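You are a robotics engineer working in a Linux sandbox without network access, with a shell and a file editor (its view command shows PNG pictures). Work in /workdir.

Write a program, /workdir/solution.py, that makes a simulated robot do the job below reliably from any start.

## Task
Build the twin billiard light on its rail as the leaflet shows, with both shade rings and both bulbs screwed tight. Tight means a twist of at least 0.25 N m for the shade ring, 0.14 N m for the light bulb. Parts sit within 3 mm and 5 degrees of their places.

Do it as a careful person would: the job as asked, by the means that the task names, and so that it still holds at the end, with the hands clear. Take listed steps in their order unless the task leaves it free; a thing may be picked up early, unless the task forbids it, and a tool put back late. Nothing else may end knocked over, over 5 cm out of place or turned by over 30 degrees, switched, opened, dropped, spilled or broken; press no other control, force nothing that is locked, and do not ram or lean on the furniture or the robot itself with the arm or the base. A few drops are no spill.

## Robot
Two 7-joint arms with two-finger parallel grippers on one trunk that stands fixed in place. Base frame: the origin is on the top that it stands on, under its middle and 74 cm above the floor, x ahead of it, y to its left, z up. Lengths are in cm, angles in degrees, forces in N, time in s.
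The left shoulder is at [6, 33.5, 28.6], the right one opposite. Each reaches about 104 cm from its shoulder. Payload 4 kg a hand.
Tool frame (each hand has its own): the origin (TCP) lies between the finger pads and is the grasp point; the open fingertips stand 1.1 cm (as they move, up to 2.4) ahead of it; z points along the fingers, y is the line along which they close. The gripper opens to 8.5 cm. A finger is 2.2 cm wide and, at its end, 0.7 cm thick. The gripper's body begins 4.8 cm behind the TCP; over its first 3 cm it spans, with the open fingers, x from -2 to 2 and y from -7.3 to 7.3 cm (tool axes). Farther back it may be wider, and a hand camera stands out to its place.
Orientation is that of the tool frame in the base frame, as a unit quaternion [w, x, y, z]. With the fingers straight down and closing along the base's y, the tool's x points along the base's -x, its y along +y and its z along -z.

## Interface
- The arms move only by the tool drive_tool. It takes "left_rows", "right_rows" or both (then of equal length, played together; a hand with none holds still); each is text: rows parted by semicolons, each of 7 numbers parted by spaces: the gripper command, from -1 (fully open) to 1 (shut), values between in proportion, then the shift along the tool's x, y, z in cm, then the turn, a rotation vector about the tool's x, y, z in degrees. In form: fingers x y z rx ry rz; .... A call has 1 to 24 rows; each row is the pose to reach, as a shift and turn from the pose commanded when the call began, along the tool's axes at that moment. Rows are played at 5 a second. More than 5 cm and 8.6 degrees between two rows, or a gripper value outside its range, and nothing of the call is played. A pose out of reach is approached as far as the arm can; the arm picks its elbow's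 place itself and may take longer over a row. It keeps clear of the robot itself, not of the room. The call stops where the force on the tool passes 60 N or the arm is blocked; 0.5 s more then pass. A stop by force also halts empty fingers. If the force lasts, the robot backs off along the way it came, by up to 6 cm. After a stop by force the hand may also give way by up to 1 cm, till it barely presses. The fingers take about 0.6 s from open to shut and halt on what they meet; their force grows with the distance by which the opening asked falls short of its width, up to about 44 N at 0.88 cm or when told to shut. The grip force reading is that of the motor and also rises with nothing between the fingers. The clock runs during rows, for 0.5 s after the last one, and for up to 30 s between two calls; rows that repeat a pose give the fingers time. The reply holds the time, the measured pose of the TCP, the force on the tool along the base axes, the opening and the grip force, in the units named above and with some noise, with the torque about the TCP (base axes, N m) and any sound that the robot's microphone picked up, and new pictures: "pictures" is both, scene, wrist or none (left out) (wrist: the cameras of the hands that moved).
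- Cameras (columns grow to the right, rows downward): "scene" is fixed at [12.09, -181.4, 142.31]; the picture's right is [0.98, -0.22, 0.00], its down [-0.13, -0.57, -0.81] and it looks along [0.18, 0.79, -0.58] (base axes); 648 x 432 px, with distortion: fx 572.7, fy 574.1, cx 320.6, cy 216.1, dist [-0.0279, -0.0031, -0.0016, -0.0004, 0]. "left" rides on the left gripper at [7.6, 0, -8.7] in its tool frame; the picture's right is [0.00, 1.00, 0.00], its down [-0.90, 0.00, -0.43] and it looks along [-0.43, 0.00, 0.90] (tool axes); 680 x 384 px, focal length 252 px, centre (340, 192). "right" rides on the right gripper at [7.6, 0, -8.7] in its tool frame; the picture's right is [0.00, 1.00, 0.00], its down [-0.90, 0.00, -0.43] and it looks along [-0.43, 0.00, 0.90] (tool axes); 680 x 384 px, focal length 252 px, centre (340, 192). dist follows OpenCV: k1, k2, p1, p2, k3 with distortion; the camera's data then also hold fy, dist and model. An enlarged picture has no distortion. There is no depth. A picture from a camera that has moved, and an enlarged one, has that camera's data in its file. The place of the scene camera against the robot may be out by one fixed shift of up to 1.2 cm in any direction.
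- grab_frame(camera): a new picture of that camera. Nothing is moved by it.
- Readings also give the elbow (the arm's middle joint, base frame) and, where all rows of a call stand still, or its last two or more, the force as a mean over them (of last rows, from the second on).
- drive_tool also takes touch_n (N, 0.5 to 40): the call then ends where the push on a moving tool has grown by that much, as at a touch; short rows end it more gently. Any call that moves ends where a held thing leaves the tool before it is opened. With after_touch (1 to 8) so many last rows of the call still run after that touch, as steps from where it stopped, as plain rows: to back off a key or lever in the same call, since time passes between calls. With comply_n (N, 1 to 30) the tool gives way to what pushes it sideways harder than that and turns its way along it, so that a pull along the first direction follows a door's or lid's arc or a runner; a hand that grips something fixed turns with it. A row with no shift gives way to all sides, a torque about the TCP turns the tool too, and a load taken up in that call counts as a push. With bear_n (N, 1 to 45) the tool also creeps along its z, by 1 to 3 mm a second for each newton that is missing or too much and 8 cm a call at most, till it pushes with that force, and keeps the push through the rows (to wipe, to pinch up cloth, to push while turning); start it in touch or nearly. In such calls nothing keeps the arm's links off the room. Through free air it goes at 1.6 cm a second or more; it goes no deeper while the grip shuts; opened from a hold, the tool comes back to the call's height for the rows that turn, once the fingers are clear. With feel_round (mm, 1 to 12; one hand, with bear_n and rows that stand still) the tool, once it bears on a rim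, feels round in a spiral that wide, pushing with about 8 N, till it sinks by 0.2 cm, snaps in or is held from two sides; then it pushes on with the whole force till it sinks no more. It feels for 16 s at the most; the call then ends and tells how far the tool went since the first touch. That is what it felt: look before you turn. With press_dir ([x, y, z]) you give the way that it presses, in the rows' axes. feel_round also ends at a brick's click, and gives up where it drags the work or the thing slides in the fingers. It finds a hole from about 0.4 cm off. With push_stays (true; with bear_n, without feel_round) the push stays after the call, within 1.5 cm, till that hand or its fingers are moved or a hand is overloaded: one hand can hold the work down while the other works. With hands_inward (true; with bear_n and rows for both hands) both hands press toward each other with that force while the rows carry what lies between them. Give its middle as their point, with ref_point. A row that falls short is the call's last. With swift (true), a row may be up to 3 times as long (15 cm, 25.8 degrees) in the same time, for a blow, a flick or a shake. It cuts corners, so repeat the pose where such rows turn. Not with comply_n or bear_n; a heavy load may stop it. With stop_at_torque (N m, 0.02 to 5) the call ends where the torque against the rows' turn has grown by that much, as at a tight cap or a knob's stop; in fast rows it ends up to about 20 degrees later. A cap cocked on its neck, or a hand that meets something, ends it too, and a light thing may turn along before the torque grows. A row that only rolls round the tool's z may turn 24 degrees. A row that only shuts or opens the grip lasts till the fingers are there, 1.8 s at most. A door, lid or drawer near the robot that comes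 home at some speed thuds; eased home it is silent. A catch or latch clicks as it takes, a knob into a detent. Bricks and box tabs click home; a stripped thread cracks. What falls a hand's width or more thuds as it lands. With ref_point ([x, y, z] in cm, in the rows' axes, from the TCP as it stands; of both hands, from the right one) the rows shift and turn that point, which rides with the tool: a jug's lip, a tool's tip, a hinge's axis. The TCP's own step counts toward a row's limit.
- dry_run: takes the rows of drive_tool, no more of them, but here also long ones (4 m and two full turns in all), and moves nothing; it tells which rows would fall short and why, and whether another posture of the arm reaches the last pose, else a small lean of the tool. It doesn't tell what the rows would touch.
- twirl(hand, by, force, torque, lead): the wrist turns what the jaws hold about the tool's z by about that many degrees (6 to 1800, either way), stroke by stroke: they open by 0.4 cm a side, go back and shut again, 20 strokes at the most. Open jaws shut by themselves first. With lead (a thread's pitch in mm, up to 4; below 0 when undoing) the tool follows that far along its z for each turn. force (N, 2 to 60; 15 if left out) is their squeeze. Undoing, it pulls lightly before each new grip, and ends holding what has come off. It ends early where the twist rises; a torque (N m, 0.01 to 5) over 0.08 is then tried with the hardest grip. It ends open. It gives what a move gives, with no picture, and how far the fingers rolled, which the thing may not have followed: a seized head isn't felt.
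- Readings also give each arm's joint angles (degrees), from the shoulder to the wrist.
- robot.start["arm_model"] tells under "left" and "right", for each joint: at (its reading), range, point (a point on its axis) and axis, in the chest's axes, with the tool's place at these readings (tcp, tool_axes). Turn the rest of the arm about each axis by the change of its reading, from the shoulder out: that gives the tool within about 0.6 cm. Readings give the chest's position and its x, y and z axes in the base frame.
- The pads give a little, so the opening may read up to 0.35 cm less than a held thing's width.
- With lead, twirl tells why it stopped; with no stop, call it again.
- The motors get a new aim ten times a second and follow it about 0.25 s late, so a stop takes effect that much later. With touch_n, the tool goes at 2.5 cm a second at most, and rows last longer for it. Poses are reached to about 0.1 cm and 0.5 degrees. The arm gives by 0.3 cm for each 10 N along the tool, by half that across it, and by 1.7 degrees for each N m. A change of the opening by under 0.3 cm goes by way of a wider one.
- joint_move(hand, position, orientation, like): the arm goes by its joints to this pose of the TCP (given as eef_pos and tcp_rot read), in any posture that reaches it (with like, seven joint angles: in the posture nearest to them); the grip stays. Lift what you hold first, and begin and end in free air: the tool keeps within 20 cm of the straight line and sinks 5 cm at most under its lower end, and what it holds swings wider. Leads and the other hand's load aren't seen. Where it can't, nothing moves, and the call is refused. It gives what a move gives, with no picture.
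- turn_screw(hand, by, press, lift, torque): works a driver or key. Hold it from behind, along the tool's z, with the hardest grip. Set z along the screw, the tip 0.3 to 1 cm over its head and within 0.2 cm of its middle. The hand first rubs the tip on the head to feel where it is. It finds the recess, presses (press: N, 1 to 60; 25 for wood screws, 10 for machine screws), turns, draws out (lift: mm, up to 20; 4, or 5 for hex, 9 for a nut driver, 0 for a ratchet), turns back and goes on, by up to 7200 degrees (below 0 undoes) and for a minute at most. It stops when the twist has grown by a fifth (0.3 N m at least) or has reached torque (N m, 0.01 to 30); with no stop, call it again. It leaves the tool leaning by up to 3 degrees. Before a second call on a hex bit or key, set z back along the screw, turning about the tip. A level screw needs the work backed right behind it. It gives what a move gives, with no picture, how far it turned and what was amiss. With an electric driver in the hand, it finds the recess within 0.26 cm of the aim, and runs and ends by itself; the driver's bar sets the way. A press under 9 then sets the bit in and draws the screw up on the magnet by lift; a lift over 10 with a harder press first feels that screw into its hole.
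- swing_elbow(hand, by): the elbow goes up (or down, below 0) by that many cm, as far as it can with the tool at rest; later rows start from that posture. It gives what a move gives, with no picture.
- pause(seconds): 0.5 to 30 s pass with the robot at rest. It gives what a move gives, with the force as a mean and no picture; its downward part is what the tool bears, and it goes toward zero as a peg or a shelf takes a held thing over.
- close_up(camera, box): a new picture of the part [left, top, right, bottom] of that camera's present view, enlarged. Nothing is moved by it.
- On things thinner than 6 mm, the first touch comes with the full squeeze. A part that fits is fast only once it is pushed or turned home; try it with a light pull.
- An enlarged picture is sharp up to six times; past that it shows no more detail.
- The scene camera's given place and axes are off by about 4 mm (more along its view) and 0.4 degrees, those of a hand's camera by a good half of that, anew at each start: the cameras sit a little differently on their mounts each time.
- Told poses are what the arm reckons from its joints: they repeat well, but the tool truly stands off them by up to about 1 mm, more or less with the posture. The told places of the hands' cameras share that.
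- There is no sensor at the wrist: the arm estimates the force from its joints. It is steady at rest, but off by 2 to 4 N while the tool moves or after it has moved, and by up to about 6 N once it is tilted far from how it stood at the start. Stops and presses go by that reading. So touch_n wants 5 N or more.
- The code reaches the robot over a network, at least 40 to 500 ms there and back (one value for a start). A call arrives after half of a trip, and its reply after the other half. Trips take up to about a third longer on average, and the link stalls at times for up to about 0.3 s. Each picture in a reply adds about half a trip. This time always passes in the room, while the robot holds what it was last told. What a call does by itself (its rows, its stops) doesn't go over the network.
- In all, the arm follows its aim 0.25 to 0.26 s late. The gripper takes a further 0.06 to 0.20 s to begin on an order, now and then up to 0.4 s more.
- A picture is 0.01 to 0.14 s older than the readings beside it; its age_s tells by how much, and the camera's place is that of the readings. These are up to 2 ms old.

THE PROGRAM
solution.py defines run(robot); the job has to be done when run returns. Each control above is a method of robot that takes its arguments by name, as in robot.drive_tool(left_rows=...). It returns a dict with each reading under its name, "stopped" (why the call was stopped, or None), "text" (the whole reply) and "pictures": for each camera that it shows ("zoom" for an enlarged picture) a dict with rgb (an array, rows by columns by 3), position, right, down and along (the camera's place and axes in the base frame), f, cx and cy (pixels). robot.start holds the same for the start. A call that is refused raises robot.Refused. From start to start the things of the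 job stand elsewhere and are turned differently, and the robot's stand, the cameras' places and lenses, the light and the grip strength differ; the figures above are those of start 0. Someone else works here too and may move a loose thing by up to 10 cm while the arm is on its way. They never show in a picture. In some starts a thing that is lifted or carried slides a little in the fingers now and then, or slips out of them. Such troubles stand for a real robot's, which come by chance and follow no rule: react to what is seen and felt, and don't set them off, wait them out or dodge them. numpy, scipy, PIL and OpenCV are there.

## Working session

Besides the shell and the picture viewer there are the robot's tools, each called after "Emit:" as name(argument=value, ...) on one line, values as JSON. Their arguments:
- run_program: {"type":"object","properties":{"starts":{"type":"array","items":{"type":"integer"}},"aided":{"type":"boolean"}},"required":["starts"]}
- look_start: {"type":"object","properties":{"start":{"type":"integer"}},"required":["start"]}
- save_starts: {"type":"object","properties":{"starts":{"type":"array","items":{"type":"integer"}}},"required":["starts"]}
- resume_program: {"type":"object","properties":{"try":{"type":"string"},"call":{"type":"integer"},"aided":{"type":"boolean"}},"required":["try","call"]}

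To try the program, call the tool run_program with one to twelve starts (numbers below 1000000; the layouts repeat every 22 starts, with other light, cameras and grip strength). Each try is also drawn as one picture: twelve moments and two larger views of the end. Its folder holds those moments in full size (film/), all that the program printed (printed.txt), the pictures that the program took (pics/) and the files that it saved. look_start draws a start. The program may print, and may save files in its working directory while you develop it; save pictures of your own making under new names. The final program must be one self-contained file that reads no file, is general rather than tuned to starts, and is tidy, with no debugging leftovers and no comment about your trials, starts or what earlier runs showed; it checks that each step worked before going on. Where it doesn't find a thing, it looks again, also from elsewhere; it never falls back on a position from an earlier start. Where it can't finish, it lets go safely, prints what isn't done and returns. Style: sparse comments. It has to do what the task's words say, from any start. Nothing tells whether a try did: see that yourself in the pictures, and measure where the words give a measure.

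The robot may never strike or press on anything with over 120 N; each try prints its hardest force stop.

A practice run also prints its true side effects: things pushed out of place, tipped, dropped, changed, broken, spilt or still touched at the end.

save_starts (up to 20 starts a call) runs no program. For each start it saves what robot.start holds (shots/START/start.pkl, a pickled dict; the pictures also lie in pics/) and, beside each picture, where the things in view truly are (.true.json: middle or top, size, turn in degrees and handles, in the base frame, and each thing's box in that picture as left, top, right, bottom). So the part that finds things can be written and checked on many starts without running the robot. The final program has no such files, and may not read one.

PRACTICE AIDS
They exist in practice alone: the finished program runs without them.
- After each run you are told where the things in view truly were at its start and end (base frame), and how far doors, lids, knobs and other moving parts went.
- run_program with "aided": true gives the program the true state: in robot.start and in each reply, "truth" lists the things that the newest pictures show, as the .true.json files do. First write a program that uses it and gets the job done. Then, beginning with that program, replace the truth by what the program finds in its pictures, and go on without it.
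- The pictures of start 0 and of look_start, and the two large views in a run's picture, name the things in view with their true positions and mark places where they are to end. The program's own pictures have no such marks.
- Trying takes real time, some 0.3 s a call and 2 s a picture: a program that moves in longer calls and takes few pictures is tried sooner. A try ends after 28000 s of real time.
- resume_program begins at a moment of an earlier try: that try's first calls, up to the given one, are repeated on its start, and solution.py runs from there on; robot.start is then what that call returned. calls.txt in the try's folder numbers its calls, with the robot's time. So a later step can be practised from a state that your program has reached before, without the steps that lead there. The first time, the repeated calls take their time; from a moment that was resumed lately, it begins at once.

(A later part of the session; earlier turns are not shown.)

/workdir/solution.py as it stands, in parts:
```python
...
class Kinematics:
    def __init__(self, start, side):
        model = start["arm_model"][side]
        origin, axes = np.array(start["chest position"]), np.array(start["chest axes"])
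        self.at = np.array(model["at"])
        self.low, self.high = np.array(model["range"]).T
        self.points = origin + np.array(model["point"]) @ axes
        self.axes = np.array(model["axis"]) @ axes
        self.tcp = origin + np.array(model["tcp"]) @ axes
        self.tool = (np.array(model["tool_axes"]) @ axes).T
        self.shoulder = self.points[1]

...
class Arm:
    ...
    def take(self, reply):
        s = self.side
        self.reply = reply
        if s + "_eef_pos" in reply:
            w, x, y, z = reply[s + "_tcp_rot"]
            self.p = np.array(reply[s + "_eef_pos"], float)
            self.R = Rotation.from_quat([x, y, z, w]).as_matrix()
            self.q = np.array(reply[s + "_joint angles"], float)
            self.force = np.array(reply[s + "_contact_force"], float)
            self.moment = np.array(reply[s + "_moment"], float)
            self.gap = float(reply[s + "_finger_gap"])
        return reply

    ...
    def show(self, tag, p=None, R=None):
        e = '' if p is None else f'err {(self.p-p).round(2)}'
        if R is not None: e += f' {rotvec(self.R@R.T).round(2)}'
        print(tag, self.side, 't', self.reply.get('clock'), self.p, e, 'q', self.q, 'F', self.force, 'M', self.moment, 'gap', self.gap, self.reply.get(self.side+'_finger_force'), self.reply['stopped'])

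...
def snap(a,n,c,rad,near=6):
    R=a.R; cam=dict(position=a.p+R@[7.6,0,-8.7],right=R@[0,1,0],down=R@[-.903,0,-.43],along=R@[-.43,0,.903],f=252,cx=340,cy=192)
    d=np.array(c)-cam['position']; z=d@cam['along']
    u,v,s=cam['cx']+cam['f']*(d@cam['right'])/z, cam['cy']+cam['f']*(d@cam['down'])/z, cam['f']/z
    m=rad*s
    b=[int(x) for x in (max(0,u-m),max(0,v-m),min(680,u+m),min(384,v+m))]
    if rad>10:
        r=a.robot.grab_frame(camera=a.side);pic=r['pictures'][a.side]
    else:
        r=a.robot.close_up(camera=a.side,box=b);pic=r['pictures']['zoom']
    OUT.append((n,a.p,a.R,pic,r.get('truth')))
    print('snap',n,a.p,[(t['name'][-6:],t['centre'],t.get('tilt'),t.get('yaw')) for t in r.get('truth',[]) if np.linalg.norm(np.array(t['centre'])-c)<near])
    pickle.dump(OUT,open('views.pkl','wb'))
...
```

View /workdir/pics/m.png

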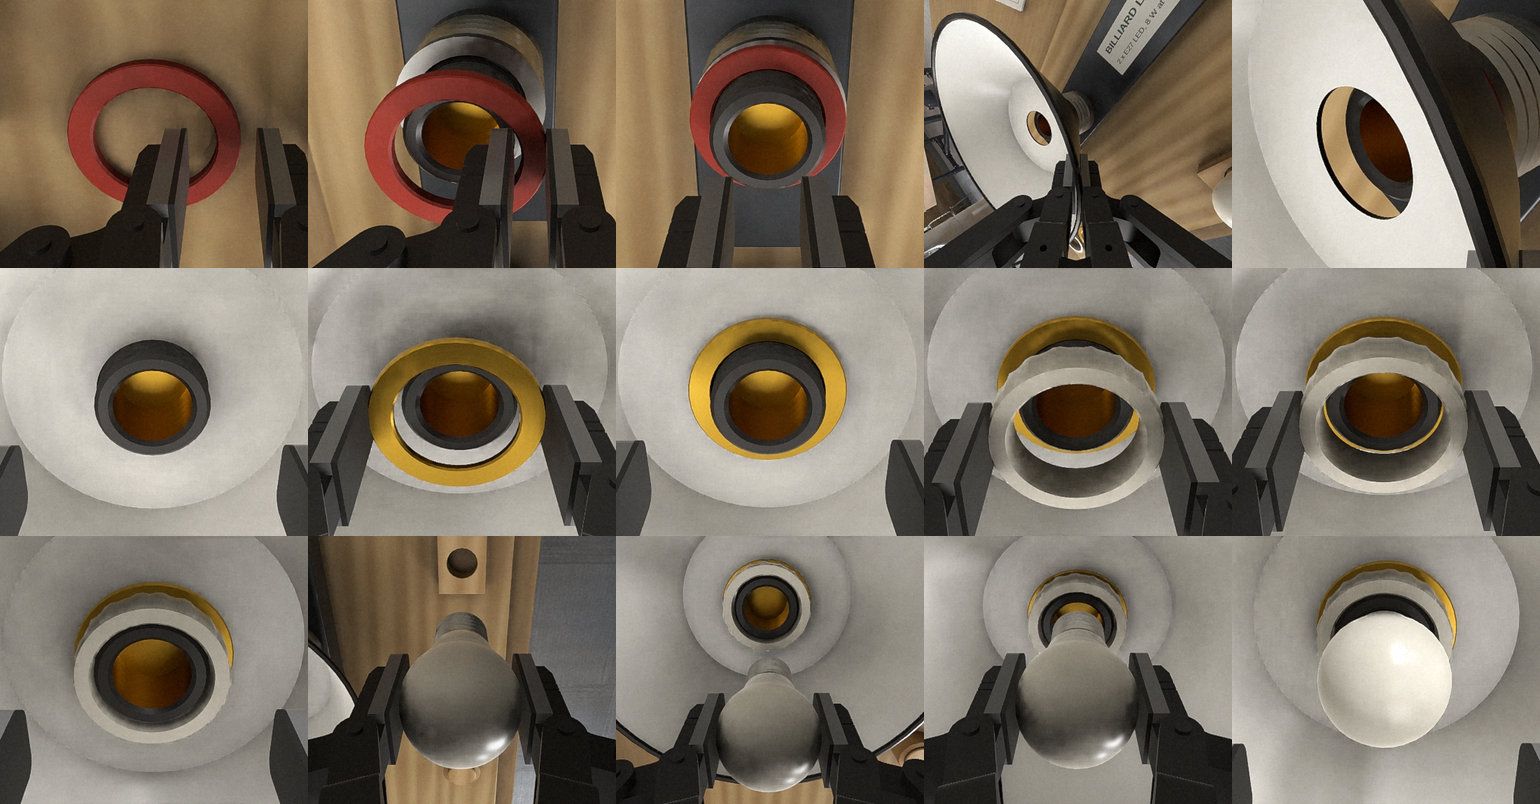

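```bash
mkdir -p /workdir/src && cd /workdir/src && cat > a_geo.py <<'E'
"""Builds the twin billiard light: collars, gaskets, shades, washers, rings, bulbs."""
from collections import namedtuple
from dataclasses import dataclass, field

import cv2
import numpy as np
from numpy.linalg import norm
from scipy.optimize import least_squares
from scipy.spatial.transform import Rotation

UP = np.array([0.0, 0.0, 1.0])
FLAT = np.array([1.0, 1.0, 0.0])
BOARD_TOP, RAIL_TOP, SOCKET_TOP = 1.7, 4.7, 10.7
SOCKET_SPACING = 25.0
SHADE_FLOOR = 5.2
GLOBE_HEIGHT = 5.55

# stock and seat: height of the underside as laid out and when fitted
Shape = namedtuple("Shape", "radius bore height stock seat")
SHAPES = {
    "collar": Shape(2.9, 2.17, 3.8, 1.7, 4.7),
    "gasket": Shape(2.9, 2.05, 0.5, 4.1, 8.5),
    "shade": Shape(10.1, 2.1, 6.0, 1.7, 9.0),
    "washer": Shape(2.9, 2.05, 0.3, 4.1, 9.2),
    "ring": Shape(2.7, 2.08, 1.4, 1.7, 9.5),
    "bulb": Shape(2.25, 0.0, 7.8, 2.1, 8.3),
    "socket": Shape(2.0, 1.36, 6.0, 4.7, 4.7),
    "holder": Shape(2.4, 0.0, 2.6, 1.7, 1.7),
}
ORDER = ("collar", "gasket", "shade", "washer", "ring", "bulb")
Thread = namedtuple("Thread", "start lead torque")
THREADS = {"ring": Thread(10.5, 2.5, 0.5), "bulb": Thread(9.3, 3.6, 0.3)}


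@dataclass(eq=False)
class Thing:
    kind: str
    foot: np.ndarray
    axis: np.ndarray = field(default_factory=UP.copy)

    @property
    def shape(self):
        return SHAPES[self.kind]

    def at(self, height):
        return self.foot + height * self.axis

    def circle(self, radius, height, count):
        a = unit(np.cross(self.axis, [0.6, 0.8, 0.0]))
        t = np.linspace(0, 2 * np.pi, count, endpoint=False)[:, None]
        return self.at(height) + radius * (np.cos(t) * a + np.sin(t) * np.cross(self.axis, a))


class Trouble(Exception):
    pass


def unit(v):
    v = np.asarray(v, float)
    return v / np.maximum(norm(v, axis=-1, keepdims=True), 1e-12)


def from_rotvec(v):
    return Rotation.from_rotvec(v, degrees=True).as_matrix()


def rotvec(R):
    return Rotation.from_matrix(R).as_rotvec(degrees=True)


def turn(axis, degrees):
    return from_rotvec(unit(axis) * degrees)


def tilt(axis):
    return float(np.degrees(np.arccos(np.clip(axis[2], -1, 1))))


def heading(degrees):
    return np.array([np.cos(np.radians(degrees)), np.sin(np.radians(degrees)), 0.0])


def bearing(v):
    return float(np.degrees(np.arctan2(v[1], v[0])))


def level(p, z):
    return np.array([p[0], p[1], z])


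def tool_axes(yaw, lean=0.0):
    """Fingers down, camera on the side `yaw`; `lean` swings the fingertips to that side."""
    x = heading(yaw)
    return np.column_stack([x, np.cross(-UP, x), -UP]) @ turn([0, 1, 0], lean)


class Kinematics:
    def __init__(self, start, side):
        model = start["arm_model"][side]
        origin, axes = np.array(start["chest position"]), np.array(start["chest axes"])
        self.at = np.array(model["at"])
        self.low, self.high = np.array(model["range"]).T
        self.points = origin + np.array(model["point"]) @ axes
        self.axes = np.array(model["axis"]) @ axes
        self.tcp = origin + np.array(model["tcp"]) @ axes
        self.tool = (np.array(model["tool_axes"]) @ axes).T
        self.shoulder = self.points[1]

    def forward(self, q):
        R, t, points, axes = np.eye(3), np.zeros(3), [], []
        for point, axis, step in zip(self.points, self.axes, from_rotvec(self.axes * (q - self.at)[:, None])):
            points.append(R @ point + t)
            axes.append(R @ axis)
            t = t + R @ (point - step @ point)
            R = R @ step
        return R @ self.tcp + t, R @ self.tool, np.array(points), np.array(axes)

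    def solve(self, p, R):
        """Joint angles with the elbow on top, or None out of reach."""
        wrist = p - 31 * R[:, 2] - self.shoulder
        q = np.array([bearing(wrist) * np.sign(self.axes[0, 2]), 30, 0, 80, 0, 70, 0.0])
        free = [0, 1, 3, 4, 5, 6]
        for _ in range(30):
            tcp, tool, points, axes = self.forward(q)
            miss = np.r_[p - tcp, 30 * np.radians(rotvec(R @ tool.T))]
            if norm(miss) < 0.02:
                q = (q + 180) % 360 - 180
                return q if np.all((q > self.low + 1) & (q < self.high - 1)) else None
            J = np.hstack([np.cross(axes, tcp - points), 30 * axes]).T[:, free]
            step = np.degrees(np.linalg.solve(J.T @ J + 0.5 * np.eye(6), J.T @ miss))
            q[free] += step * min(1.0, 25 / np.abs(step).max())
            q[3] = max(q[3], 3.0)
        return None

    def strain(self, p, R):
        """Cost of a pose: a low elbow, a folded or stretched arm and a wound wrist count."""
        q = self.solve(p, R)
        if q is None:
            return np.inf
        excess = np.array([(q[1] - 58) / 5, (q[3] - 138) / 4, (35 - q[3]) / 8, (abs(q[5]) - 100) / 6,
                           (20 - abs(q[5])) / 8, (abs(q[4]) - 90) / 20, (abs(q[6]) - 100) / 25])
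        return float(np.sum(np.maximum(excess, 0) ** 2) + abs(q[6]) / 150)
E
cat > c_view.py <<'E'


class View:
    def __init__(self, picture, mount):
        self.picture = picture
        axes = np.column_stack([picture["right"], picture["down"], picture["along"]])
        self.eye = np.asarray(picture["position"]) + axes @ mount[:3]
        self.axes = axes @ from_rotvec(mount[3:])
        self.f = picture["f"]
        self.middle = np.array([picture["cx"], picture["cy"]]) - 0.5

    def project(self, points):
        d = (points - self.eye) @ self.axes
        return self.middle + self.f * d[..., :2] / np.maximum(d[..., 2:], 0.1)
E
cat > d_arm.py <<'E'


def finger_reach(opening):
    return float(np.interp(opening, [2.2, 4.4, 5.8, 7.0, 8.5], [2.42, 2.22, 2.0, 1.68, 1.1]))


def hand_points(opening):
    """Points on the outside of the fingers, the gripper, its camera and the wrist (tool frame)."""
    half, tip = opening / 2, finger_reach(opening)
    outline = [(1.1, half, tip), (1.1, half + 0.7, tip), (1.1, half + 1.0, tip - 2), (1.4, half + 2.2, tip - 4),
               (2.0, half / 2 + 4.4, tip - 5.5), (2.0, half / 4 + 6.3, -6.0), (2.0, 6.8, -9.0), (3.0, 2.0, -5.5)]
    points = [(i * x, j * y, z) for x, y, z in outline for i in (-1, 1) for j in (-1, 1)]
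    points += [(x, y, z) for x, z in ((6.0, -8.5), (10.0, -7.5), (11.0, -11.0)) for y in (-4.5, 0, 4.5)]
    points += [level(4.6 * heading(a), -z) for a in range(0, 360, 45) for z in range(9, 34, 4)]
    return np.array(points)


class Arm:
    def __init__(self, robot, side):
        self.robot, self.side = robot, side
        self.kin = Kinematics(robot.start, side)
        self.take(robot.start)
        self.opening = 8.5
        self.mount = np.zeros(6)
        self.parked = False
        picture = self.picture()
        self.lens = dict(picture, position=(picture["position"] - self.p) @ self.R,
                         **{k: picture[k] @ self.R for k in ("right", "down", "along")})

    def take(self, reply):
        def reading(name):
            return np.array(reply[f"{self.side}_{name}"], float)
        self.p, self.q, self.elbow = reading("eef_pos"), reading("joint angles"), reading("elbow")
        self.R = Rotation.from_quat(np.roll(reading("tcp_rot"), -1)).as_matrix()
        self.gap, self.squeeze = float(reading("finger_gap")), float(reading("finger_force"))
        return reply["stopped"]

    def outward(self, p):
        return bearing(p - self.kin.shoulder)

    def play(self, rows, **options):
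        fingers = np.clip(1 - self.opening / 4.25, -1, 1)
        text = ";".join(" ".join(f"{v:.4f}" for v in (fingers, *row)) for row in rows)
        return self.take(self.robot.drive_tool(**{self.side + "_rows": text}, **options))

    def fingers(self, opening):
        self.opening = opening
        self.play([np.zeros(6)])

    def go(self, *poses, step=4.0, rest=0, **options):
        """Straight lines through the poses; returns why it stopped short, or None."""
        path, p0, R0 = [], self.p, self.R
        for p, R in poses:
            swing = rotvec(R0.T @ R)
            n = max(1, int(np.ceil(max(norm(p - p0) / step, norm(swing) / 7))))
            path += [(p0 + (p - p0) * s, R0 @ from_rotvec(swing * s)) for s in np.arange(1, n + 1) / n]
            p0, R0 = p, R
        path += path[-1:] * rest
        for i in range(0, len(path), 24):
            stopped = self.play([np.r_[(p - self.p) @ self.R, rotvec(self.R.T @ R)] for p, R in path[i:i + 24]],
                                **options)
            if stopped:
                return stopped
        return "it fell short" if norm(self.p - p0) > 1.0 else None

    def move(self, *poses, **options):
        stopped = self.go(*poses, **options)
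        if stopped:
            raise Trouble(f"the {self.side} arm stopped: {stopped}")

    def settle(self, p, R):
        for _ in range(3):
            self.move((p, R), step=1.5, rest=1)
            if norm(self.p - p) < 0.04:
                break

    def touch(self, p, R, step=0.5, force=9):
        """Feels its way to the pose; true if it met something first."""
        return bool(self.go((p, R), step=step, touch_n=force))

    def reposture(self, p, R):
        orientation = np.roll(Rotation.from_matrix(R).as_quat(), 1)
        self.take(self.robot.joint_move(hand=self.side, position=p.tolist(), orientation=orientation.tolist(),
                                        like=self.kin.solve(p, R).tolist()))

    def raise_elbow(self):
        q = self.kin.solve(self.p, self.R)
        sag = 0 if q is None else self.kin.forward(q)[2][3, 2] - self.elbow[2]
        if sag > 1.5:
            self.take(self.robot.swing_elbow(hand=self.side, by=float(sag)))

    def picture(self):
        return self.robot.grab_frame(camera=self.side)["pictures"][self.side]

    def look(self, points=None):
        """A new view from the hand, enlarged round the points if some are given."""
        if points is not None:
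            camera = dict(self.lens, position=self.p + self.R @ self.lens["position"],
                          **{k: self.R @ self.lens[k] for k in ("right", "down", "along")})
            uv = View(camera, self.mount).project(points)
            size = self.lens["rgb"].shape[1::-1]
            low, high = np.clip(uv.min(0), 0, size), np.clip(uv.max(0), 0, size)
            if np.all(high - low > 20):
                box = [int(v) for v in (*low, *high)]
                return View(self.robot.close_up(camera=self.side, box=box)["pictures"]["zoom"], self.mount)
        return View(self.picture(), self.mount)


class Bench:
    """What stands where, for keeping the hands clear of it."""

    def __init__(self, sockets, parts):
        self.sockets, self.parts = sockets, parts
        self.holders = [Thing("holder", level(t.foot, BOARD_TOP)) for t in parts if t.foot[2] > BOARD_TOP + 0.3]
        self.front = np.mean([t.foot for t in parts], 0)

    def rail(self):
        a, b = (s.foot for s in self.sockets)
        middle, along = (a + b) / 2, unit((b - a) * FLAT)
        across = np.cross(along, UP)
        return middle, along, across * np.sign(across @ (self.front - middle))

    def distance(self, points, without=()):
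        middle, along, across = self.rail()
        u, v, z = (points - middle) @ along, (points - middle) @ across, points[..., 2]
        d = np.maximum.reduce([abs(u) - 22, abs(v) - 3.6, z - RAIL_TOP])
        # The leaflet stands behind the board.
        d = np.minimum(d, np.maximum(0.93 * (v + 12 + 0.4 * z), z - 27))
        for thing in self.sockets + self.parts + self.holders:
            if thing in without:
                continue
            h = (points - thing.foot) @ thing.axis
            r = norm(np.cross(points - thing.foot, thing.axis), axis=-1)
            radius, height = thing.shape.radius, thing.shape.height
            if thing.kind == "shade":
                flare = radius - SHADE_FLOOR
                s = np.clip(((r - SHADE_FLOOR) * flare + h * height) / (flare ** 2 + height ** 2), 0, 1)
                d = np.minimum(d, np.hypot(r - SHADE_FLOOR - s * flare, h - s * height) - 0.2)
            else:
                d = np.minimum(d, np.maximum.reduce([r - radius, h - height, -h]))
        return d
E
cat > e_job.py <<'E'


Grasp = namedtuple("Grasp", "p R opening closed width entry cost")
LEANS = range(-25, 46, 5)


def pinch_pose(point, yaw, lean, depth, width):
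    """Pose at which the pads meet `point` with their lowest corner `depth` under it."""
    R, side = tool_axes(yaw, lean), (1 if lean >= 0 else -1)
    slope = np.tan(np.radians(max(abs(lean), 0.01)))
    ahead = (min(depth / slope, 2.2 * np.hypot(1, slope) - depth * slope) - depth * slope) / 2
    corner = point - depth * UP - side * ahead * heading(yaw)
    return corner - R @ [-1.1 * side, 0, finger_reach(width)], R


def grasps(part, on_holder):
    kind, shape = part.kind, part.shape
    if kind == "shade":
        for yaw in range(0, 360, 10):
            out = heading(yaw)
            for side in (90, -90):
                R = turn(np.cross(UP, out), 36) @ tool_axes(yaw + side)
                yield Grasp(part.at(4.75) + 9.0 * out, R, 3.0, 0.0, 0.27, -4.5 * R[:, 2], 0.0)
        return
    for yaw in range(0, 360, 15):
        for lean in LEANS:
            cost = abs(lean) / 10
            if kind == "gasket" and not on_holder:
                for side in (90, -90):
                    p, R = pinch_pose(part.at(0.4) + 2.4 * heading(yaw + side), yaw, lean, 0.25, 1.1)
                    yield Grasp(p, R, 2.2, 0.0, 1.1, 2 * UP, 2 * cost)
                continue
            height, depth = {"collar": (3.0, 1.3), "gasket": (0.25, 1.9), "washer": (0.15, 0.6),
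                             "ring": (1.1, 0.85), "bulb": (GLOBE_HEIGHT, 1.7)}[kind]
            if kind == "washer" and not on_holder:
                height, depth = 0.25, 0.22
            width = 2 * shape.radius
            p, R = pinch_pose(part.at(height), yaw, lean, depth, width)
            yield Grasp(p, R, width + 1.1, 4.0 if kind == "bulb" else 0.0, width, 3 * UP, cost)


def outline(part):
    shape = part.shape
    bottom = {"shade": SHADE_FLOOR, "bulb": 1.3}.get(part.kind, shape.radius)
    return np.vstack([part.circle(bottom + s * (shape.radius - bottom), s * shape.height, 24) for s in (0, 0.5, 1)]
                     + [part.circle(bottom / 2, 0, 8)])


def surround(thing, margin):
    shape = thing.shape
    low = shape.height - 1 if thing.kind == "socket" else 0
    return np.vstack([thing.circle(shape.radius + margin, h, 16) for h in (low, shape.height)])


class Job:
    def __init__(self, robot):
        self.robot = robot
        self.arms = [Arm(robot, side) for side in ("right", "left")]
        self.bench = None
        self.held = None
        self.done = []

    # Moving about

    def rest_pose(self, arm):
        yaw = 12 if arm.side == "left" else -12
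        return level(arm.kin.shoulder + 42 * heading(yaw), 38), tool_axes(yaw)

    def use(self, arm):
        for other in self.arms:
            if other is not arm and not other.parked:
                self.travel(other, *self.rest_pose(other))
                other.parked = True
        arm.parked = False

    def travel(self, arm, p, R):
        """Up, across and down, high enough to clear everything on the way."""
        q = arm.kin.solve(p, R)
        if q is None:
            raise Trouble(f"a pose is out of the {arm.side} arm's reach")
        # The wrist can't turn without end, so it sets which way round the hand goes.
        swing = (arm.q[6] - q[6]) + (arm.outward(p) - arm.outward(arm.p))
        remainder = rotvec(arm.R.T @ turn(UP, -swing) @ R)
        n = int(max(norm((p - arm.p) * FLAT) / 2.5, abs(swing) / 7, norm(remainder) / 7)) + 1
        way = [((arm.p + s * (p - arm.p)) * FLAT, turn(UP, s * swing) @ arm.R @ from_rotvec(s * remainder))
               for s in np.linspace(0, 1, n + 1)]
        z = max(arm.p[2], p[2])
        if self.bench:
            body = hand_points(max(arm.gap, arm.opening))
            if self.held:
                body = np.vstack([body, (outline(self.carried()) - arm.p) @ arm.R])
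            swept = np.vstack([at + body @ axes.T for at, axes in way])
            without = [self.held[1]] if self.held else []
            for height in np.arange(36, z - 1, -1.0):
                if self.bench.distance(swept + height * UP, without).min() < 1.2:
                    z = height + 1
                    break
        poses = [(at + z * UP, axes) for at, axes in way[:-1:4] + way[-1:]] + [(p, R)]
        arm.move(*poses, step=2.6 if self.held else 4.0)
        arm.raise_elbow()

    def carried(self):
        arm, part, foot, axis = self.held
        part.foot, part.axis = arm.p + arm.R @ foot, arm.R @ axis
        return part

    def hold(self, arm, part):
        self.held = (arm, part, (part.foot - arm.p) @ arm.R, part.axis @ arm.R)

    # Choosing poses

    def crowding(self, p, R, opening, entry, without):
        body = hand_points(opening) @ R.T + p
        way = [0 * entry, entry / 2] + [entry + z * UP for z in range(0, 12, 2)]
        room = self.bench.distance(body + np.array(way)[:, None], without).min()
        return max(0.0, 2.0 - room) ** 2 + 30 * max(0.0, 0.3 - room)

    def placing(self, arm, part, grasp, socket):
        """The best turn about the upright for bringing a part so held onto the socket."""
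        target, options = level(socket.foot, part.shape.seat + 1), []
        stack = [t for t in self.bench.parts if t.kind != "shade" and norm((t.foot - socket.foot) * FLAT) < 1]
        for angle in range(-180, 180, 15):
            T = turn(UP, angle)
            p, R = target + T @ (grasp.p - part.foot), T @ grasp.R
            if R[:, 0] @ heading(arm.outward(p)) > -0.4:
                cost = arm.kin.strain(p, R) + abs(angle) / 300
                options.append((cost + self.crowding(p, R, grasp.opening, T @ grasp.entry, [part, socket] + stack), angle))
        return min(options)

    def choose(self, part, socket):
        holders = [h for h in self.bench.holders if norm((h.foot - part.foot) * FLAT) < 1.5]
        options = [(g.cost + self.crowding(g.p, g.R, g.opening, g.entry, [part] + holders), g)
                   for g in grasps(part, bool(holders))]
        best = (60.0, None, None)
        for arm in sorted(self.arms, key=lambda a: a is not self.fitter(socket)):
            for cost, g in sorted(options, key=lambda o: o[0]):
                cost += 0 if arm is self.fitter(socket) else 6
                if cost < best[0] and g.R[:, 0] @ heading(arm.outward(g.p)) > -0.4:
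                    cost += max(arm.kin.strain(g.p, g.R), arm.kin.strain(g.p + g.entry + 8 * UP, g.R))
                    if cost < best[0]:
                        cost += self.placing(arm, part, g, socket)[0]
                    if cost < best[0]:
                        best = (cost, arm, g)
        if best[1] is None:
            raise Trouble(f"the {part.kind} lies where no hand can take it")
        LOG("choose", part.kind, best[1].side, round(best[0], 2), best[2].p, "yaw", round(bearing(best[2].R[:, 0])), "lean", round(tilt(-best[2].R[:, 2])), best[1].kin.solve(best[2].p, best[2].R).round())
        return best[1], best[2], bool(holders)

    def fitter(self, socket):
        return self.arms[self.bench.sockets.index(socket)]

    # Looking

    def get_ready(self):
        for arm in self.arms:
            arm.go((level(arm.p, max(arm.p[2], 38)), arm.R))
        for arm in self.arms:
            arm.reposture(*self.rest_pose(arm))
            arm.parked = True

    def overviews(self):
        views = []
        for arm in self.arms[::-1]:
            self.use(arm)
            inward = -1 if arm.side == "left" else 1
            for angle, reach in ((10, 72), (30, 55)) if arm.side == "left" else ((0, 33), (25, 55)):
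                yaw = inward * angle
                self.travel(arm, level(arm.kin.shoulder + reach * heading(yaw), 33), tool_axes(yaw, 0 if reach < 40 else 20))
                views.append(arm.look()); NOTE("survey", arm, None, views[-1])
        return views

    def calibrate(self, arm, socket):
        self.use(arm)
        mouth = socket.at(socket.shape.height)
        for yaw, lean, offset in ((0, 20, (2, 6, 14)), (-45, 0, (3, -6, 14)), (-90, 0, (0, 0, 5)),
                                  (0, 25, (0, 0, 5)), (45, 0, (5, 4, 5)), (90, 0, (0, 0, 5)), (90, 0, (0, 0, 14))):
            R = tool_axes(arm.outward(mouth) + yaw, lean)
            self.travel(arm, mouth - R @ offset, R)
            self.measure(arm, socket, "calib")

    # Handling

    def reach_for(self, part, socket):
        """Brings open fingers round the part, wherever it is by now."""
        for _ in range(5):
            arm, grasp, on_holder = self.choose(part, socket)
            self.use(arm)
            planned = part.foot.copy()
            arm.opening = grasp.opening
            above = grasp.p + grasp.entry
            self.travel(arm, level(above, max(above[2] + 1, 13)), grasp.R)
            if not self.measure(arm, part, "hover") or norm(part.foot - planned) > 1.5:
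                self.search(arm, part)
                continue
            p, planned = grasp.p + part.foot - planned, part.foot.copy()
            blocked = arm.go((level(p + grasp.entry, arm.p[2]), grasp.R), (p + grasp.entry, grasp.R), (p, grasp.R),
                             step=1.0, touch_n=10)
            if (not blocked or norm(arm.p - p) < 0.3) and self.measure(arm, part, "around") and norm(part.foot - planned) < 0.3:
                return arm, grasp, on_holder
            arm.move((arm.p + grasp.entry, grasp.R), step=1.5)
        raise Trouble(f"the fingers didn't get round the {part.kind}")

    def unpeg(self, arm, gasket):
        """Sets a gasket from its peg on the board, where its wall can be pinched."""
        _, _, across = self.bench.rail()
        spots = [level(gasket.foot - 8 * turn(UP, a) @ across, BOARD_TOP) for a in range(-40, 41, 10)]
        spot = max(spots, key=lambda s: self.bench.distance(s + np.outer([1, 6], UP), [gasket]).min())
        arm.fingers(5.68)
        LOG("light grip", arm.gap, arm.squeeze)
        start, R = arm.p, arm.R
        end = start + spot - gasket.foot + 2.0 * UP
        for goal, step in ((start + 2.5 * UP, 3), (level(end, start[2] + 2.5), 3), (end, 2)):
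            for _ in range(2):
                if not arm.go((goal, R), step=step):
                    break
        arm.fingers(6.9)
        arm.move((arm.p + 4 * UP, R))
        gasket.foot = spot

    def fetch(self, part, socket):
        for _ in range(4):
            arm, grasp, on_holder = self.reach_for(part, socket)
            if part.kind == "gasket" and on_holder:
                self.unpeg(arm, part)
                continue
            arm.fingers(grasp.closed)
            if abs(arm.gap - grasp.width) > min(0.4, 0.7 * grasp.width):
                raise Trouble(f"the grip on the {part.kind} is {arm.gap:.1f} cm wide")
            self.hold(arm, part)
            arm.move((arm.p + 3 * UP, arm.R), step=1.0)
            return arm, grasp
        raise Trouble("the gasket stays on its peg")

    def put_on(self, arm, grasp, socket):
        part = self.carried()
        self.measure(arm, part, "lifted")
        self.hold(arm, part)
        T = turn(UP, self.placing(arm, part, grasp._replace(p=arm.p), socket)[1])
        R, entry = T @ grasp.R, T @ grasp.entry
        aside = 0 if part.kind == "shade" else 4.5
        self.travel(arm, level(socket.foot, SOCKET_TOP + 2.5) - aside * unit(R[:, 0] * FLAT) - R @ self.held[2], R)
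        self.measure(arm, socket, "aside")
        self.measure(arm, self.carried(), "held")
        self.hold(arm, part)
        offset = R @ self.held[2]
        arm.move((level(socket.foot, SOCKET_TOP + 2.5) - offset, R), step=2)
        arm.settle(level(socket.foot, SOCKET_TOP + 0.4) - offset, R)
        self.measure(arm, self.carried(), "over")
        if norm((part.foot - socket.foot) * FLAT) > 0.15:
            self.hold(arm, part)
            offset = R @ self.held[2]
            arm.settle(level(socket.foot, SOCKET_TOP + 0.4) - offset, R)
        depth = {"collar": 4.6, "gasket": 10.6, "shade": 8.9, "washer": 9.9, "ring": 10.3, "bulb": 9.1}[part.kind]
        met = arm.touch(level(socket.foot, depth) - offset, R, step=0.3 if part.kind == "collar" else 0.15)
        LOG("put", part.kind, met, self.carried().foot)
        arm.fingers(1.8 if part.kind == "gasket" else grasp.opening)
        self.held = None
        part.foot = level(socket.foot, THREADS[part.kind].start if part.kind in THREADS else part.shape.seat)
        part.axis = UP.copy()
        arm.move((arm.p + entry, R), step=1.5)

    def inspect(self, arm, part, socket, tag):
        top = max(SOCKET_TOP, part.at(part.shape.height)[2] if part.kind != "shade" else 0)
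        arm.opening = 7.0 if part.kind != "shade" else arm.opening
        self.travel(arm, level(socket.foot, top + 4.5), tool_axes(arm.outward(socket.foot)))
        if part.kind != "bulb":
            self.measure(arm, socket, "insp")
        return self.measure(arm, part, tag)

    def screw(self, arm, part, socket):
        thread = THREADS[part.kind]
        width = 2 * part.shape.radius
        tips = 0.35 if part.kind == "ring" else GLOBE_HEIGHT - 1.7
        p, R = level(socket.foot, part.foot[2] + tips + finger_reach(width)), tool_axes(arm.outward(socket.foot))
        arm.opening = width + 1.1
        arm.touch(p, R, step=1.0)
        arm.settle(p, R)
        for _ in range(3):
            stopped = arm.take(self.robot.twirl(hand=arm.side, by=1800, lead=thread.lead, torque=thread.torque))
            if stopped:
                break
        arm.fingers(width + 1.1)
        arm.move((arm.p + 4 * UP, arm.R), step=1.5)

    def fit(self, part, socket):
        for _ in range(3):
            try:
                arm, grasp = self.fetch(part, socket)
                self.put_on(arm, grasp, socket)
                if part.kind in THREADS:
                    self.inspect(arm, part, socket, "thread")
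                    self.screw(arm, part, socket)
                self.inspect(arm, part, socket, "seated")
                if norm(part.foot - level(socket.foot, part.shape.seat)) < 0.3:
                    return True
                LOG("not seated", part.kind, part.foot)
                if norm((part.foot - socket.foot) * FLAT) < 2:
                    return False
            except (Trouble, self.robot.Refused) as trouble:
                print(f"{part.kind}: {trouble}")
                arm = next(a for a in self.arms if not a.parked)
                self.held = None
                arm.fingers(7.0)
                arm.go((arm.p + 4 * UP, arm.R))
                self.search(arm, part)
                if part.lost:
                    return True
        return False

    def build(self):
        self.get_ready()
        self.survey(self.overviews())
        for socket in self.bench.sockets:
            self.calibrate(self.fitter(socket), socket)
        sockets = list(self.bench.sockets)
        for kind in ORDER:
            sockets.reverse()
            pair = [t for t in self.bench.parts if t.kind == kind]
            pair.sort(key=lambda t: t.foot @ (sockets[1].foot - sockets[0].foot))
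            for part, socket in zip(pair, sockets):
                if not self.fit(part, socket):
                    return
                self.done.append(kind)


def run(robot):
    job = Job(robot)
    try:
        job.build()
    except (Trouble, robot.Refused) as trouble:
        print("Stopped:", trouble)
    for arm in job.arms:
        if not arm.parked:
            job.travel(arm, *job.rest_pose(arm))
    print("done", job.done)
E
cat > spy.py <<'E'


import pickle, time
np.set_printoptions(precision=2, suppress=True, linewidth=200)
_LOG = open('log.txt', 'w')
NAMES = {'ribbed lamp collar': 'collar', 'shade gasket': 'gasket', 'lamp shade': 'shade', 'brass washer': 'washer', 'shade ring': 'ring', 'light bulb': 'bulb'}
def LOG(*a):
    print(*a, file=_LOG, flush=True)
class Spy:
    def __init__(s, robot):
        s.r = robot; s.start = robot.start; s.Refused = robot.Refused; s.n = 0; s.truth = robot.start.get('truth') or []; s.notes = []; s.old = set(); s.job = None
    def __getattr__(s, name):
        f = getattr(s.r, name)
        def call(**k):
            s.n += 1
            try: r = f(**k)
            except s.Refused as e:
                LOG(s.n, name, 'REFUSED', e); raise
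            s.truth = r.get('truth') or []
            side = k.get('hand') or ('left' if 'left_rows' in k else 'right' if 'right_rows' in k else None)
            new = []
            for t in s.truth:
                key = (NAMES.get(t['name'], t['name'][-6:]), tuple(t['centre']), t.get('tilt'))
                if key not in s.old: s.old.add(key); new.append(key)
            if side:
                p = np.array(r[side + '_eef_pos']); R = Rotation.from_quat(np.roll(r[side + '_tcp_rot'], -1)).as_matrix()
                rel = [f"IN {(np.array(c) - p) @ R}" for n, c, _ in new if s.job and s.job.held and n == s.job.held[1].kind and norm(np.array(c) - p) < 14]
                LOG(f"  {s.n} t{r['clock']:.0f} {name[:5]} {side[0]}", p, 'q', np.round(r[side + '_joint angles']).astype(int), 'F', np.round(r[side + '_contact_force']).astype(int), 'g', r[side + '_finger_gap'], r[side + '_finger_force'], r.get('fingers rolled', ''), ('STOP ' + r['stopped']) if r['stopped'] else '', *[l for l in r['text'].split('\n') if 'sound' in l], *new[:3], *rel)
            elif new: LOG(f"  {s.n} {name[:5]}", *new)
            return r
        return call
def true_things(kind):
    out = []
    for t in SPY.truth:
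        if NAMES.get(t['name']) == kind: out.append((np.array(t['centre'], float), t.get('tilt', 0)))
        if kind == 'socket' and t['name'] == 'light rail':
            out += [(level(np.array(t['centre']) + s * 12.5 * heading(t['yaw']), 7.7), 0) for s in (-1, 1)]
    return out
def NOTE(tag, arm, thing, view, **more):
    SPY.notes.append(dict(tag=tag, n=SPY.n, side=arm.side, p=arm.p, R=arm.R, gap=arm.gap, mount=arm.mount.copy(), kind=thing and thing.kind, foot=thing and thing.foot.copy(), axis=thing and thing.axis.copy(),
        pic={k: v for k, v in view.picture.items() if k != 'rgb'}, truth=SPY.truth, **more))
    pickle.dump(SPY.notes, open('notes.pkl', 'wb'))
_run = run
_init = Job.__init__
def _init2(self, robot):
    _init(self, robot); SPY.job = self
Job.__init__ = _init2
def run(robot):
    global SPY
    SPY = Spy(robot)
    _run(SPY)
E
cat > cheat.py <<'E'
def _survey(self, views):
    self.robot.grab_frame(camera='scene')
    T = [t for n in SPY.notes for t in n['truth']] + list(SPY.truth)
    SPY.truth = list({(t['name'], tuple(np.round(np.array(t['centre']) / 3))): t for t in T}.values())
    def things(kind):
        out = []
        for c, _ in true_things(kind):
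            if all(norm(c[:2] - o.foot[:2]) > 2 for o in out): out.append(Thing(kind, level(c, SHAPES[kind].stock)))
        return out
    self.bench = Bench(sorted(things('socket'), key=lambda t: t.foot[1]), [t for k in ORDER for t in things(k)])
    LOG([(t.kind, t.foot) for t in self.bench.parts])
def _measure(self, arm, thing, tag):
    view = arm.look(surround(thing, 1.5))
    NOTE(tag, arm, thing, view)
    c = thing.at(thing.shape.height / 2)
    T = sorted(true_things(thing.kind), key=lambda t: norm(t[0] - c))
    if not T or norm(T[0][0] - c) > 3:
        LOG('measure', tag, thing.kind, 'MISSING', T[:1]); return False
    LOG('measure', tag, thing.kind, T[0][0] - c, T[0][1])
    if thing.kind == 'socket' or tag not in ('lifted', 'held', 'over') or norm(T[0][0] - c) > .13:
        thing.foot = T[0][0] - thing.shape.height / 2 * UP
    return True
def _search(self, arm, part):
    NOTE('search', arm, part, arm.look())
    T = true_things(part.kind)
    self.robot.grab_frame(camera='scene')
    c = part.at(part.shape.height / 2)
    twin = [t for t in self.bench.parts if t.kind == part.kind and t is not part][0]
    T = sorted([t for t in true_things(part.kind) + T if norm(t[0][:2] - twin.foot[:2]) > 1], key=lambda t: norm(t[0] - c))
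    LOG('SEARCH', part.kind, part.foot, T[:1])
    part.lost = not T or 8 < T[0][1] < 172
    if T: part.foot = T[0][0] - part.shape.height / 2 * UP; part.axis = UP.copy()
Job.survey, Job.measure, Job.search = _survey, _measure, _search
E
cd .. && cat src/a_geo.py src/c_view.py src/d_arm.py src/e_job.py src/spy.py src/cheat.py > solution.py && cat > dev/t_choose.py <<'E'
import sys,os,pickle,json,time,glob
os.chdir('/tmp'); sys.path.insert(0,'/workdir')
import solution as S, numpy as np
S.LOG=print
st=pickle.load(open('/workdir/shots/0/start.pkl','rb'))
class R:
    start=st
    def grab_frame(s,camera): return st
j=S.Job.__new__(S.Job); S._init(j,R())
class X: truth=json.load(open(glob.glob('/workdir/shots/0/pics/*scene*.true.json')[0]))['things']
S.SPY=X
th=lambda k:[S.Thing(k,S.level(c,S.SHAPES[k].stock)) for c,_ in S.true_things(k)]
j.bench=S.Bench(sorted(th('socket'),key=lambda t:t.foot[1]),[t for k in S.ORDER for t in th(k)])
so=list(j.bench.sockets)
for k in S.ORDER:
    so.reverse()
    pair=sorted([t for t in j.bench.parts if t.kind==k],key=lambda t:t.foot@(so[1].foot-so[0].foot))
    for p,s in zip(pair,so):
        t=time.time();a,g,h=j.choose(p,s)
        if k=='gasket':
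            p.foot=S.level(p.foot+8*S.heading(135),1.7);a,g,h=j.choose(p,s)
        print('    place',j.placing(a,p,g,s),round(time.time()-t,1))
        p.foot=S.level(s.foot,p.shape.seat)
E
python dev/t_choose.py
```

```text
choose collar left 1.85 [68.09  1.91  5.56] yaw -45 lean 10 [25. 59.  0. 57. -4. 54. 22.]
    place (0.12453326628816475, 15) 1.0
choose collar right 0.14 [ 49.1 -17.3   5.4] yaw 30 lean 0 [ 20.  39.   0. 103.   0.  38.  10.]
    place (0.07326654611903904, 15) 0.6
choose gasket right 0.13 [ 42.8  -23.7    4.45] yaw 15 lean 0 [ 14.  34.   0. 119.   0.  27.   1.]
choose gasket right 0.32 [ 37.14 -20.44   4.27] yaw 0 lean 0 [ 22.  32.   0. 127.   0.  22. -22.]
    place (0.15544521479493464, 30) 1.8
choose gasket left 2.06 [74.52  8.12  4.67] yaw -15 lean 15 [20. 61.  0. 56.  2. 48. -7.]
choose gasket left 0.51 [67.25 12.06  4.27] yaw -45 lean 0 [19. 61.  0. 56.  0. 63. 26.]
    place (0.08745302597097995, 15) 2.7
choose shade left 1.6 [66.6  21.51  6.45] yaw -30 lean 36 [ 28.  56.   0.  76.  45.  56. -26.]
    place (0.24044316241300728, 0) 0.6
choose shade right 0.85 [ 26.1  -27.99   6.45] yaw 30 lean 36 [-20.  37.   0. 132. -32.  45.  80.]
    place (0.3110709038030687, 0) 0.5
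choose washer right 0.89 [ 36.4  -30.1    5.65] yaw 15 lean 0 [  5.  27.   0. 132.   0.  21.  10.]
    place (np.float64(0.8252022071081466), 30) 1.3
choose washer left 3.77 [80.66 14.59  5.93] yaw -15 lean 25 [14. 60.  0. 59. -1. 35.  2.]
    place (np.float64(1.0670147265554886), 15) 2.5
choose ring left 7.03 [86.75 21.05  4.29] yaw -15 lean 30 [ 7. 66.  0. 52. -8. 33. 14.]
    place (np.float64(0.6968266483932305), 15) 3.5
choose ring right 0.79 [ 30.21 -36.4    4.1 ] yaw 0 lean 5 [ -7.  28.   0. 139.   2.  18.   5.]
    place (np.float64(0.17263008707336502), 30) 0.9
choose bulb right 0.11 [ 55.9  -10.6    8.15] yaw 30 lean 0 [24. 45.  0. 83.  0. 52.  6.]
    place (0.07327064173520323, 15) 0.6
choose bulb left 0.59 [61.46 -4.87  8.24] yaw -30 lean 5 [34. 57.  0. 55.  0. 62. -5.]
    place (0.0610984791367658, 0) 0.9
```

Emit:
run_program(starts=[0,1], aided=true)

```text
start 0: the program crashed; ended at 61 s after 29 calls; force stops 0; side effects: none; picture: runs/015_start0/film.png
truly, at the start (base frame, cm): ribbed lamp collar middle [49.1, -17.3, 3.6], turned 135.0 degrees; shade gasket middle [42.8, -23.7, 4.4], turned 135.0 degrees; lamp shade middle [21.6, -20.2, 4.7], turned 135.0 degrees; brass washer middle [36.4, -30.1, 4.3], turned 135.0 degrees; ribbed lamp collar middle [68.2, 1.8, 3.6], turned 135.0 degrees; shade gasket middle [74.6, 8.1, 4.4], turned 135.0 degrees; lamp shade middle [71.1, 29.3, 4.7], turned 135.0 degrees; brass washer middle [81.0, 14.5, 4.3], turned 135.0 degrees; shade ring middle [30.1, -36.4, 2.4], turned 135.0 degrees; light bulb middle [55.9, -10.6, 6.0], turned 135.0 degrees; shade ring middle [87.3, 20.9, 2.4], turned 135.0 degrees; light bulb middle [61.5, -4.9, 6.0], turned 135.0 degrees; light rail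 middle [46.7, 4.2, 6.2], turned 45.0 degrees; billiard light leaflet middle [27.5, 29.6, 13.3], turned 44.0 degrees; lamp work board middle [50.6, 0.4, 2.3], turned 45.0 degrees
truly, at the end (base frame, cm): ribbed lamp collar middle [49.1, -17.3, 3.6], turned 135.0 degrees; shade gasket middle [42.8, -23.7, 4.4], turned 135.0 degrees; lamp shade middle [21.6, -20.2, 4.7], turned 135.0 degrees; brass washer middle [36.4, -30.1, 4.3], turned 135.0 degrees; ribbed lamp collar middle [68.2, 1.8, 3.6], turned 135.0 degrees; shade gasket middle [74.6, 8.1, 4.4], turned 135.0 degrees; lamp shade middle [71.1, 29.3, 4.7], turned 135.0 degrees; brass washer middle [81.0, 14.5, 4.3], turned 135.0 degrees; shade ring middle [30.1, -36.4, 2.4], turned 135.0 degrees; light bulb middle [55.9, -10.6, 6.0], turned 135.0 degrees; shade ring middle [87.3, 20.9, 2.4], turned 135.0 degrees; light bulb middle [61.5, -4.9, 6.0], turned 135.0 degrees; light rail middle [46.7, 4.2, 6.2], turned 45.0 degrees; lamp work board middle [50.6, 0.4, 2.3], turned 45.0 degrees; billiard light leaflet middle [27.5, 29.6, 13.3], turned 44.0 degrees; teal t-shirt middle [43.8, 67.7, 3.5], its own corners (two of the hem, then the upper outer ends) [[46.4, 73.7, 0.1], [46.1, 66.8, 0.1], [35.6, 61.0, 0.1], [39.4, 68.8, 0.1]], the middle of its top edge [41.2, 68.1, 7.7], 17% lying open
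Stopped: the right arm stopped: it fell short
Traceback (most recent call last):
  File "solution.py", line 683, in run
    _run(SPY)
    ~~~~^^^^^
  File "solution.py", line 631, in run
    job.travel(arm, *job.rest_pose(arm))
    ~~~~~~~~~~^^^^^^^^^^^^^^^^^^^^^^^^^^
  File "solution.py", line 396, in travel
    arm.move(*poses, step=2.6 if self.held else 4.0)
    ~~~~~~~~^^^^^^^^^^^^^^^^^^^^^^^^^^^^^^^^^^^^^^^^
  File "solution.py", line 223, in move
    stopped = self.go(*poses, **options)
  File "solution.py", line 216, in go
    stopped = self.play([np.r_[(p - self.p) @ self.R, rotvec(self.R.T @ R)] for p, R in path[i:i + 24]],
  File "solution.py", line 200, in play
    return self.take(self.robot.drive_tool(**{self.side + "_rows": text}, **options))
                     ~~~~~~~~~~~~~~~~~~~~~^^^^^^^^^^^^^^^^^^^^^^^^^^^^^^^^^^^^^^^^^^
  File "solution.py", line 648, in call
    try: r = f(**k)
             ~^^^^^
Refused: row 1 steps farther than a row can; nothing moved

start 1: the program crashed; ended at 62 s after 29 calls; force stops 0; side effects: none; picture: runs/015_start1/film.png
truly, at the start (base frame, cm): ribbed lamp collar middle [49.1, -17.3, 3.6], turned 135.0 degrees; shade gasket middle [42.8, -23.7, 4.4], turned 135.0 degrees; lamp shade middle [21.6, -20.2, 4.7], turned 135.0 degrees; brass washer middle [36.4, -30.1, 4.3], turned 135.0 degrees; ribbed lamp collar middle [68.2, 1.8, 3.6], turned 135.0 degrees; shade gasket middle [74.6, 8.1, 4.4], turned 135.0 degrees; lamp shade middle [71.1, 29.3, 4.7], turned 135.0 degrees; brass washer middle [81.0, 14.5, 4.3], turned 135.0 degrees; shade ring middle [30.1, -36.4, 2.4], turned 135.0 degrees; light bulb middle [55.9, -10.6, 6.0], turned 135.0 degrees; shade ring middle [87.3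, 20.9, 2.4], turned 135.0 degrees; light bulb middle [61.5, -5.0, 6.0], turned 135.0 degrees; light rail middle [46.7, 4.2, 6.2], turned 45.0 degrees; billiard light leaflet middle [36.9, 33.2, 13.3], turned 41.0 degrees; lamp work board middle [50.6, 0.4, 2.3], turned 45.0 degrees
truly, at the end (base frame, cm): ribbed lamp collar middle [49.1, -17.3, 3.6], turned 135.0 degrees; shade gasket middle [42.8, -23.7, 4.4], turned 135.0 degrees; lamp shade middle [21.6, -20.2, 4.7], turned 135.0 degrees; brass washer middle [36.4, -30.1, 4.3], turned 135.0 degrees; ribbed lamp collar middle [68.2, 1.8, 3.6], turned 135.0 degrees; shade gasket middle [74.6, 8.1, 4.4], turned 135.0 degrees; lamp shade middle [71.1, 29.3, 4.7], turned 135.0 degrees; brass washer middle [81.0, 14.5, 4.3], turned 135.0 degrees; shade ring middle [30.1, -36.4, 2.4], turned 135.0 degrees; light bulb middle [55.9, -10.6, 6.0], turned 135.0 degrees; shade ring middle [87.3, 20.9, 2.4], turned 135.0 degrees; light bulb middle [61.5, -5.0, 6.0], turned 135.0 degrees; light rail middle [46.7, 4.2, 6.2], turned 45.0 degrees; lamp work board middle [50.6, 0.4, 2.3], turned 45.0 degrees; billiard light leaflet middle [36.9, 33.2, 13.3], turned 41.0 degrees; teal t-shirt middle [43.8, 67.7, 3.5], its own corners (two of the hem, then the upper outer ends) [[46.4, 73.7, 0.1], [46.1, 66.8, 0.1], [35.6, 61.0, 0.1], [39.4, 68.8, 0.1]], the middle of its top edge [41.2, 68.1, 7.7], 17% lying open
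Stopped: the right arm stopped: it fell short
Traceback (most recent call last):
  File "solution.py", line 683, in run
    _run(SPY)
    ~~~~^^^^^
  File "solution.py", line 631, in run
    job.travel(arm, *job.rest_pose(arm))
    ~~~~~~~~~~^^^^^^^^^^^^^^^^^^^^^^^^^^
  File "solution.py", line 396, in travel
    arm.move(*poses, step=2.6 if self.held else 4.0)
    ~~~~~~~~^^^^^^^^^^^^^^^^^^^^^^^^^^^^^^^^^^^^^^^^
  File "solution.py", line 223, in move
    stopped = self.go(*poses, **options)
  File "solution.py", line 216, in go
    stopped = self.play([np.r_[(p - self.p) @ self.R, rotvec(self.R.T @ R)] for p, R in path[i:i + 24]],
  File "solution.py", line 200, in play
    return self.take(self.robot.drive_tool(**{self.side + "_rows": text}, **options))
                     ~~~~~~~~~~~~~~~~~~~~~^^^^^^^^^^^^^^^^^^^^^^^^^^^^^^^^^^^^^^^^^^
  File "solution.py", line 648, in call
    try: r = f(**k)
             ~^^^^^
Refused: row 1 steps farther than a row can; nothing moved
```

```bash
cd /workdir && cut -c1-170 runs/015_start0/log.txt
```

```text
  1 grab_ ('collar', (49.1, -17.3, 3.6), 0) ('gasket', (42.8, -23.7, 4.4), 0) ('shade', (21.6, -20.2, 4.7), 0) ('washer', (36.4, -30.1, 4.3), 0) ('collar', (68.2, 1.8, 3.
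  3 t2 drive r [ 49.89 -33.51  38.06] q [  34   21   54   74  -17   93 -163] F [ 1 -2 -2] g 8.5 0.0  
  4 t3 drive l [44.03 13.22 38.09] q [  5  19 -32  74  10  91 144] F [0 2 0] g 8.5 0.0  
  5 t12 joint r [ 47.44 -42.16  37.96] q [-11  15   2  75  -1  90   1] F [ 0 -2  0] g 8.5 0.0  
  6 t20 joint l [47.12 42.24 37.97] q [-12  15   1  76   0  90   1] F [-1  1  0] g 8.5 0.0   ('-shirt', (43.8, 67.7, 3.5), None)
  7 t24 drive l [76.94 21.02 33.13] q [ 8 46 -4 37  3 78 -1] F [-2  2  0] g 8.5 0.0  
  9 t28 drive l [53.58  6.19 33.1 ] q [ 20  19 -12  83   5  58  -3] F [-1  2  1] g 8.5 0.1  
  11 t32 drive l [47.3  42.34 37.94] q [-9 15  6 76 -2 89  3] F [-1  1  1] g 8.5 0.0  
  12 t34 drive r [ 39.25 -33.38  32.99] q [-4  4 -4 98  0 78  0] F [0 0 0] g 8.5 0.0  
  14 t38 drive r [ 56.19 -10.2   33.23] q [ 14  20 -15  82   7  58  -5] F [ 0 -1  0] g 8.5 0.1  
[('collar', array([ 49.1, -17.3,   1.7])), ('collar', array([68.2,  1.8,  1.7])), ('gasket', array([ 42.8, -23.7,   4.1])), ('gasket', array([74.6,  8.1,  4.1])), ('shade
  17 t42 drive r [28.84 -4.63 23.18] q [ 24   2 -30 124   8  35 -18] F [0 0 0] g 8.5 0.0  
measure calib socket [0. 0. 0.] 0
  19 t45 drive r [ 34.66 -10.54  24.7 ] q [ 21  13 -21 105   5  64 -46] F [0 0 0] g 8.5 0.1  
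measure calib socket [0. 0. 0.] 0
  21 t49 drive r [37.89 -4.68 15.76] q [ 32  27 -13 103   8  52 -96] F [-1  0 -2] g 8.5 0.0  
measure calib socket [0. 0. 0.] 0
  23 t55 drive r [37.03 -5.39 15.69] q [  68   37   60  107  -50   72 -176] F [-1  0  0] g 8.5 0.1  
  24 t57 drive r [36.84 -5.68 15.72] q [  74   73  108  113  -76  117 -175] F [-2  0 -2] g 8.5 0.0  
  25 t58 swing r [36.84 -5.68 15.71] q [  74   73  108  113  -76  117 -175] F [-1  0  0] g 8.5 0.0  
measure calib socket [0. 0. 0.] 0
  27 t60 drive r [36.6  -6.07 15.69] q [  75   74  110  117  -77  117 -175] F [ 0  0 -2] g 8.5 0.1  
  28 t61 drive r [36.54 -6.21 16.94] q [  75   72  111  116  -75  118 -176] F [-2 -2  0] g 8.5 0.1  
29 drive_tool REFUSED row 1 steps farther than a row can; nothing moved
```

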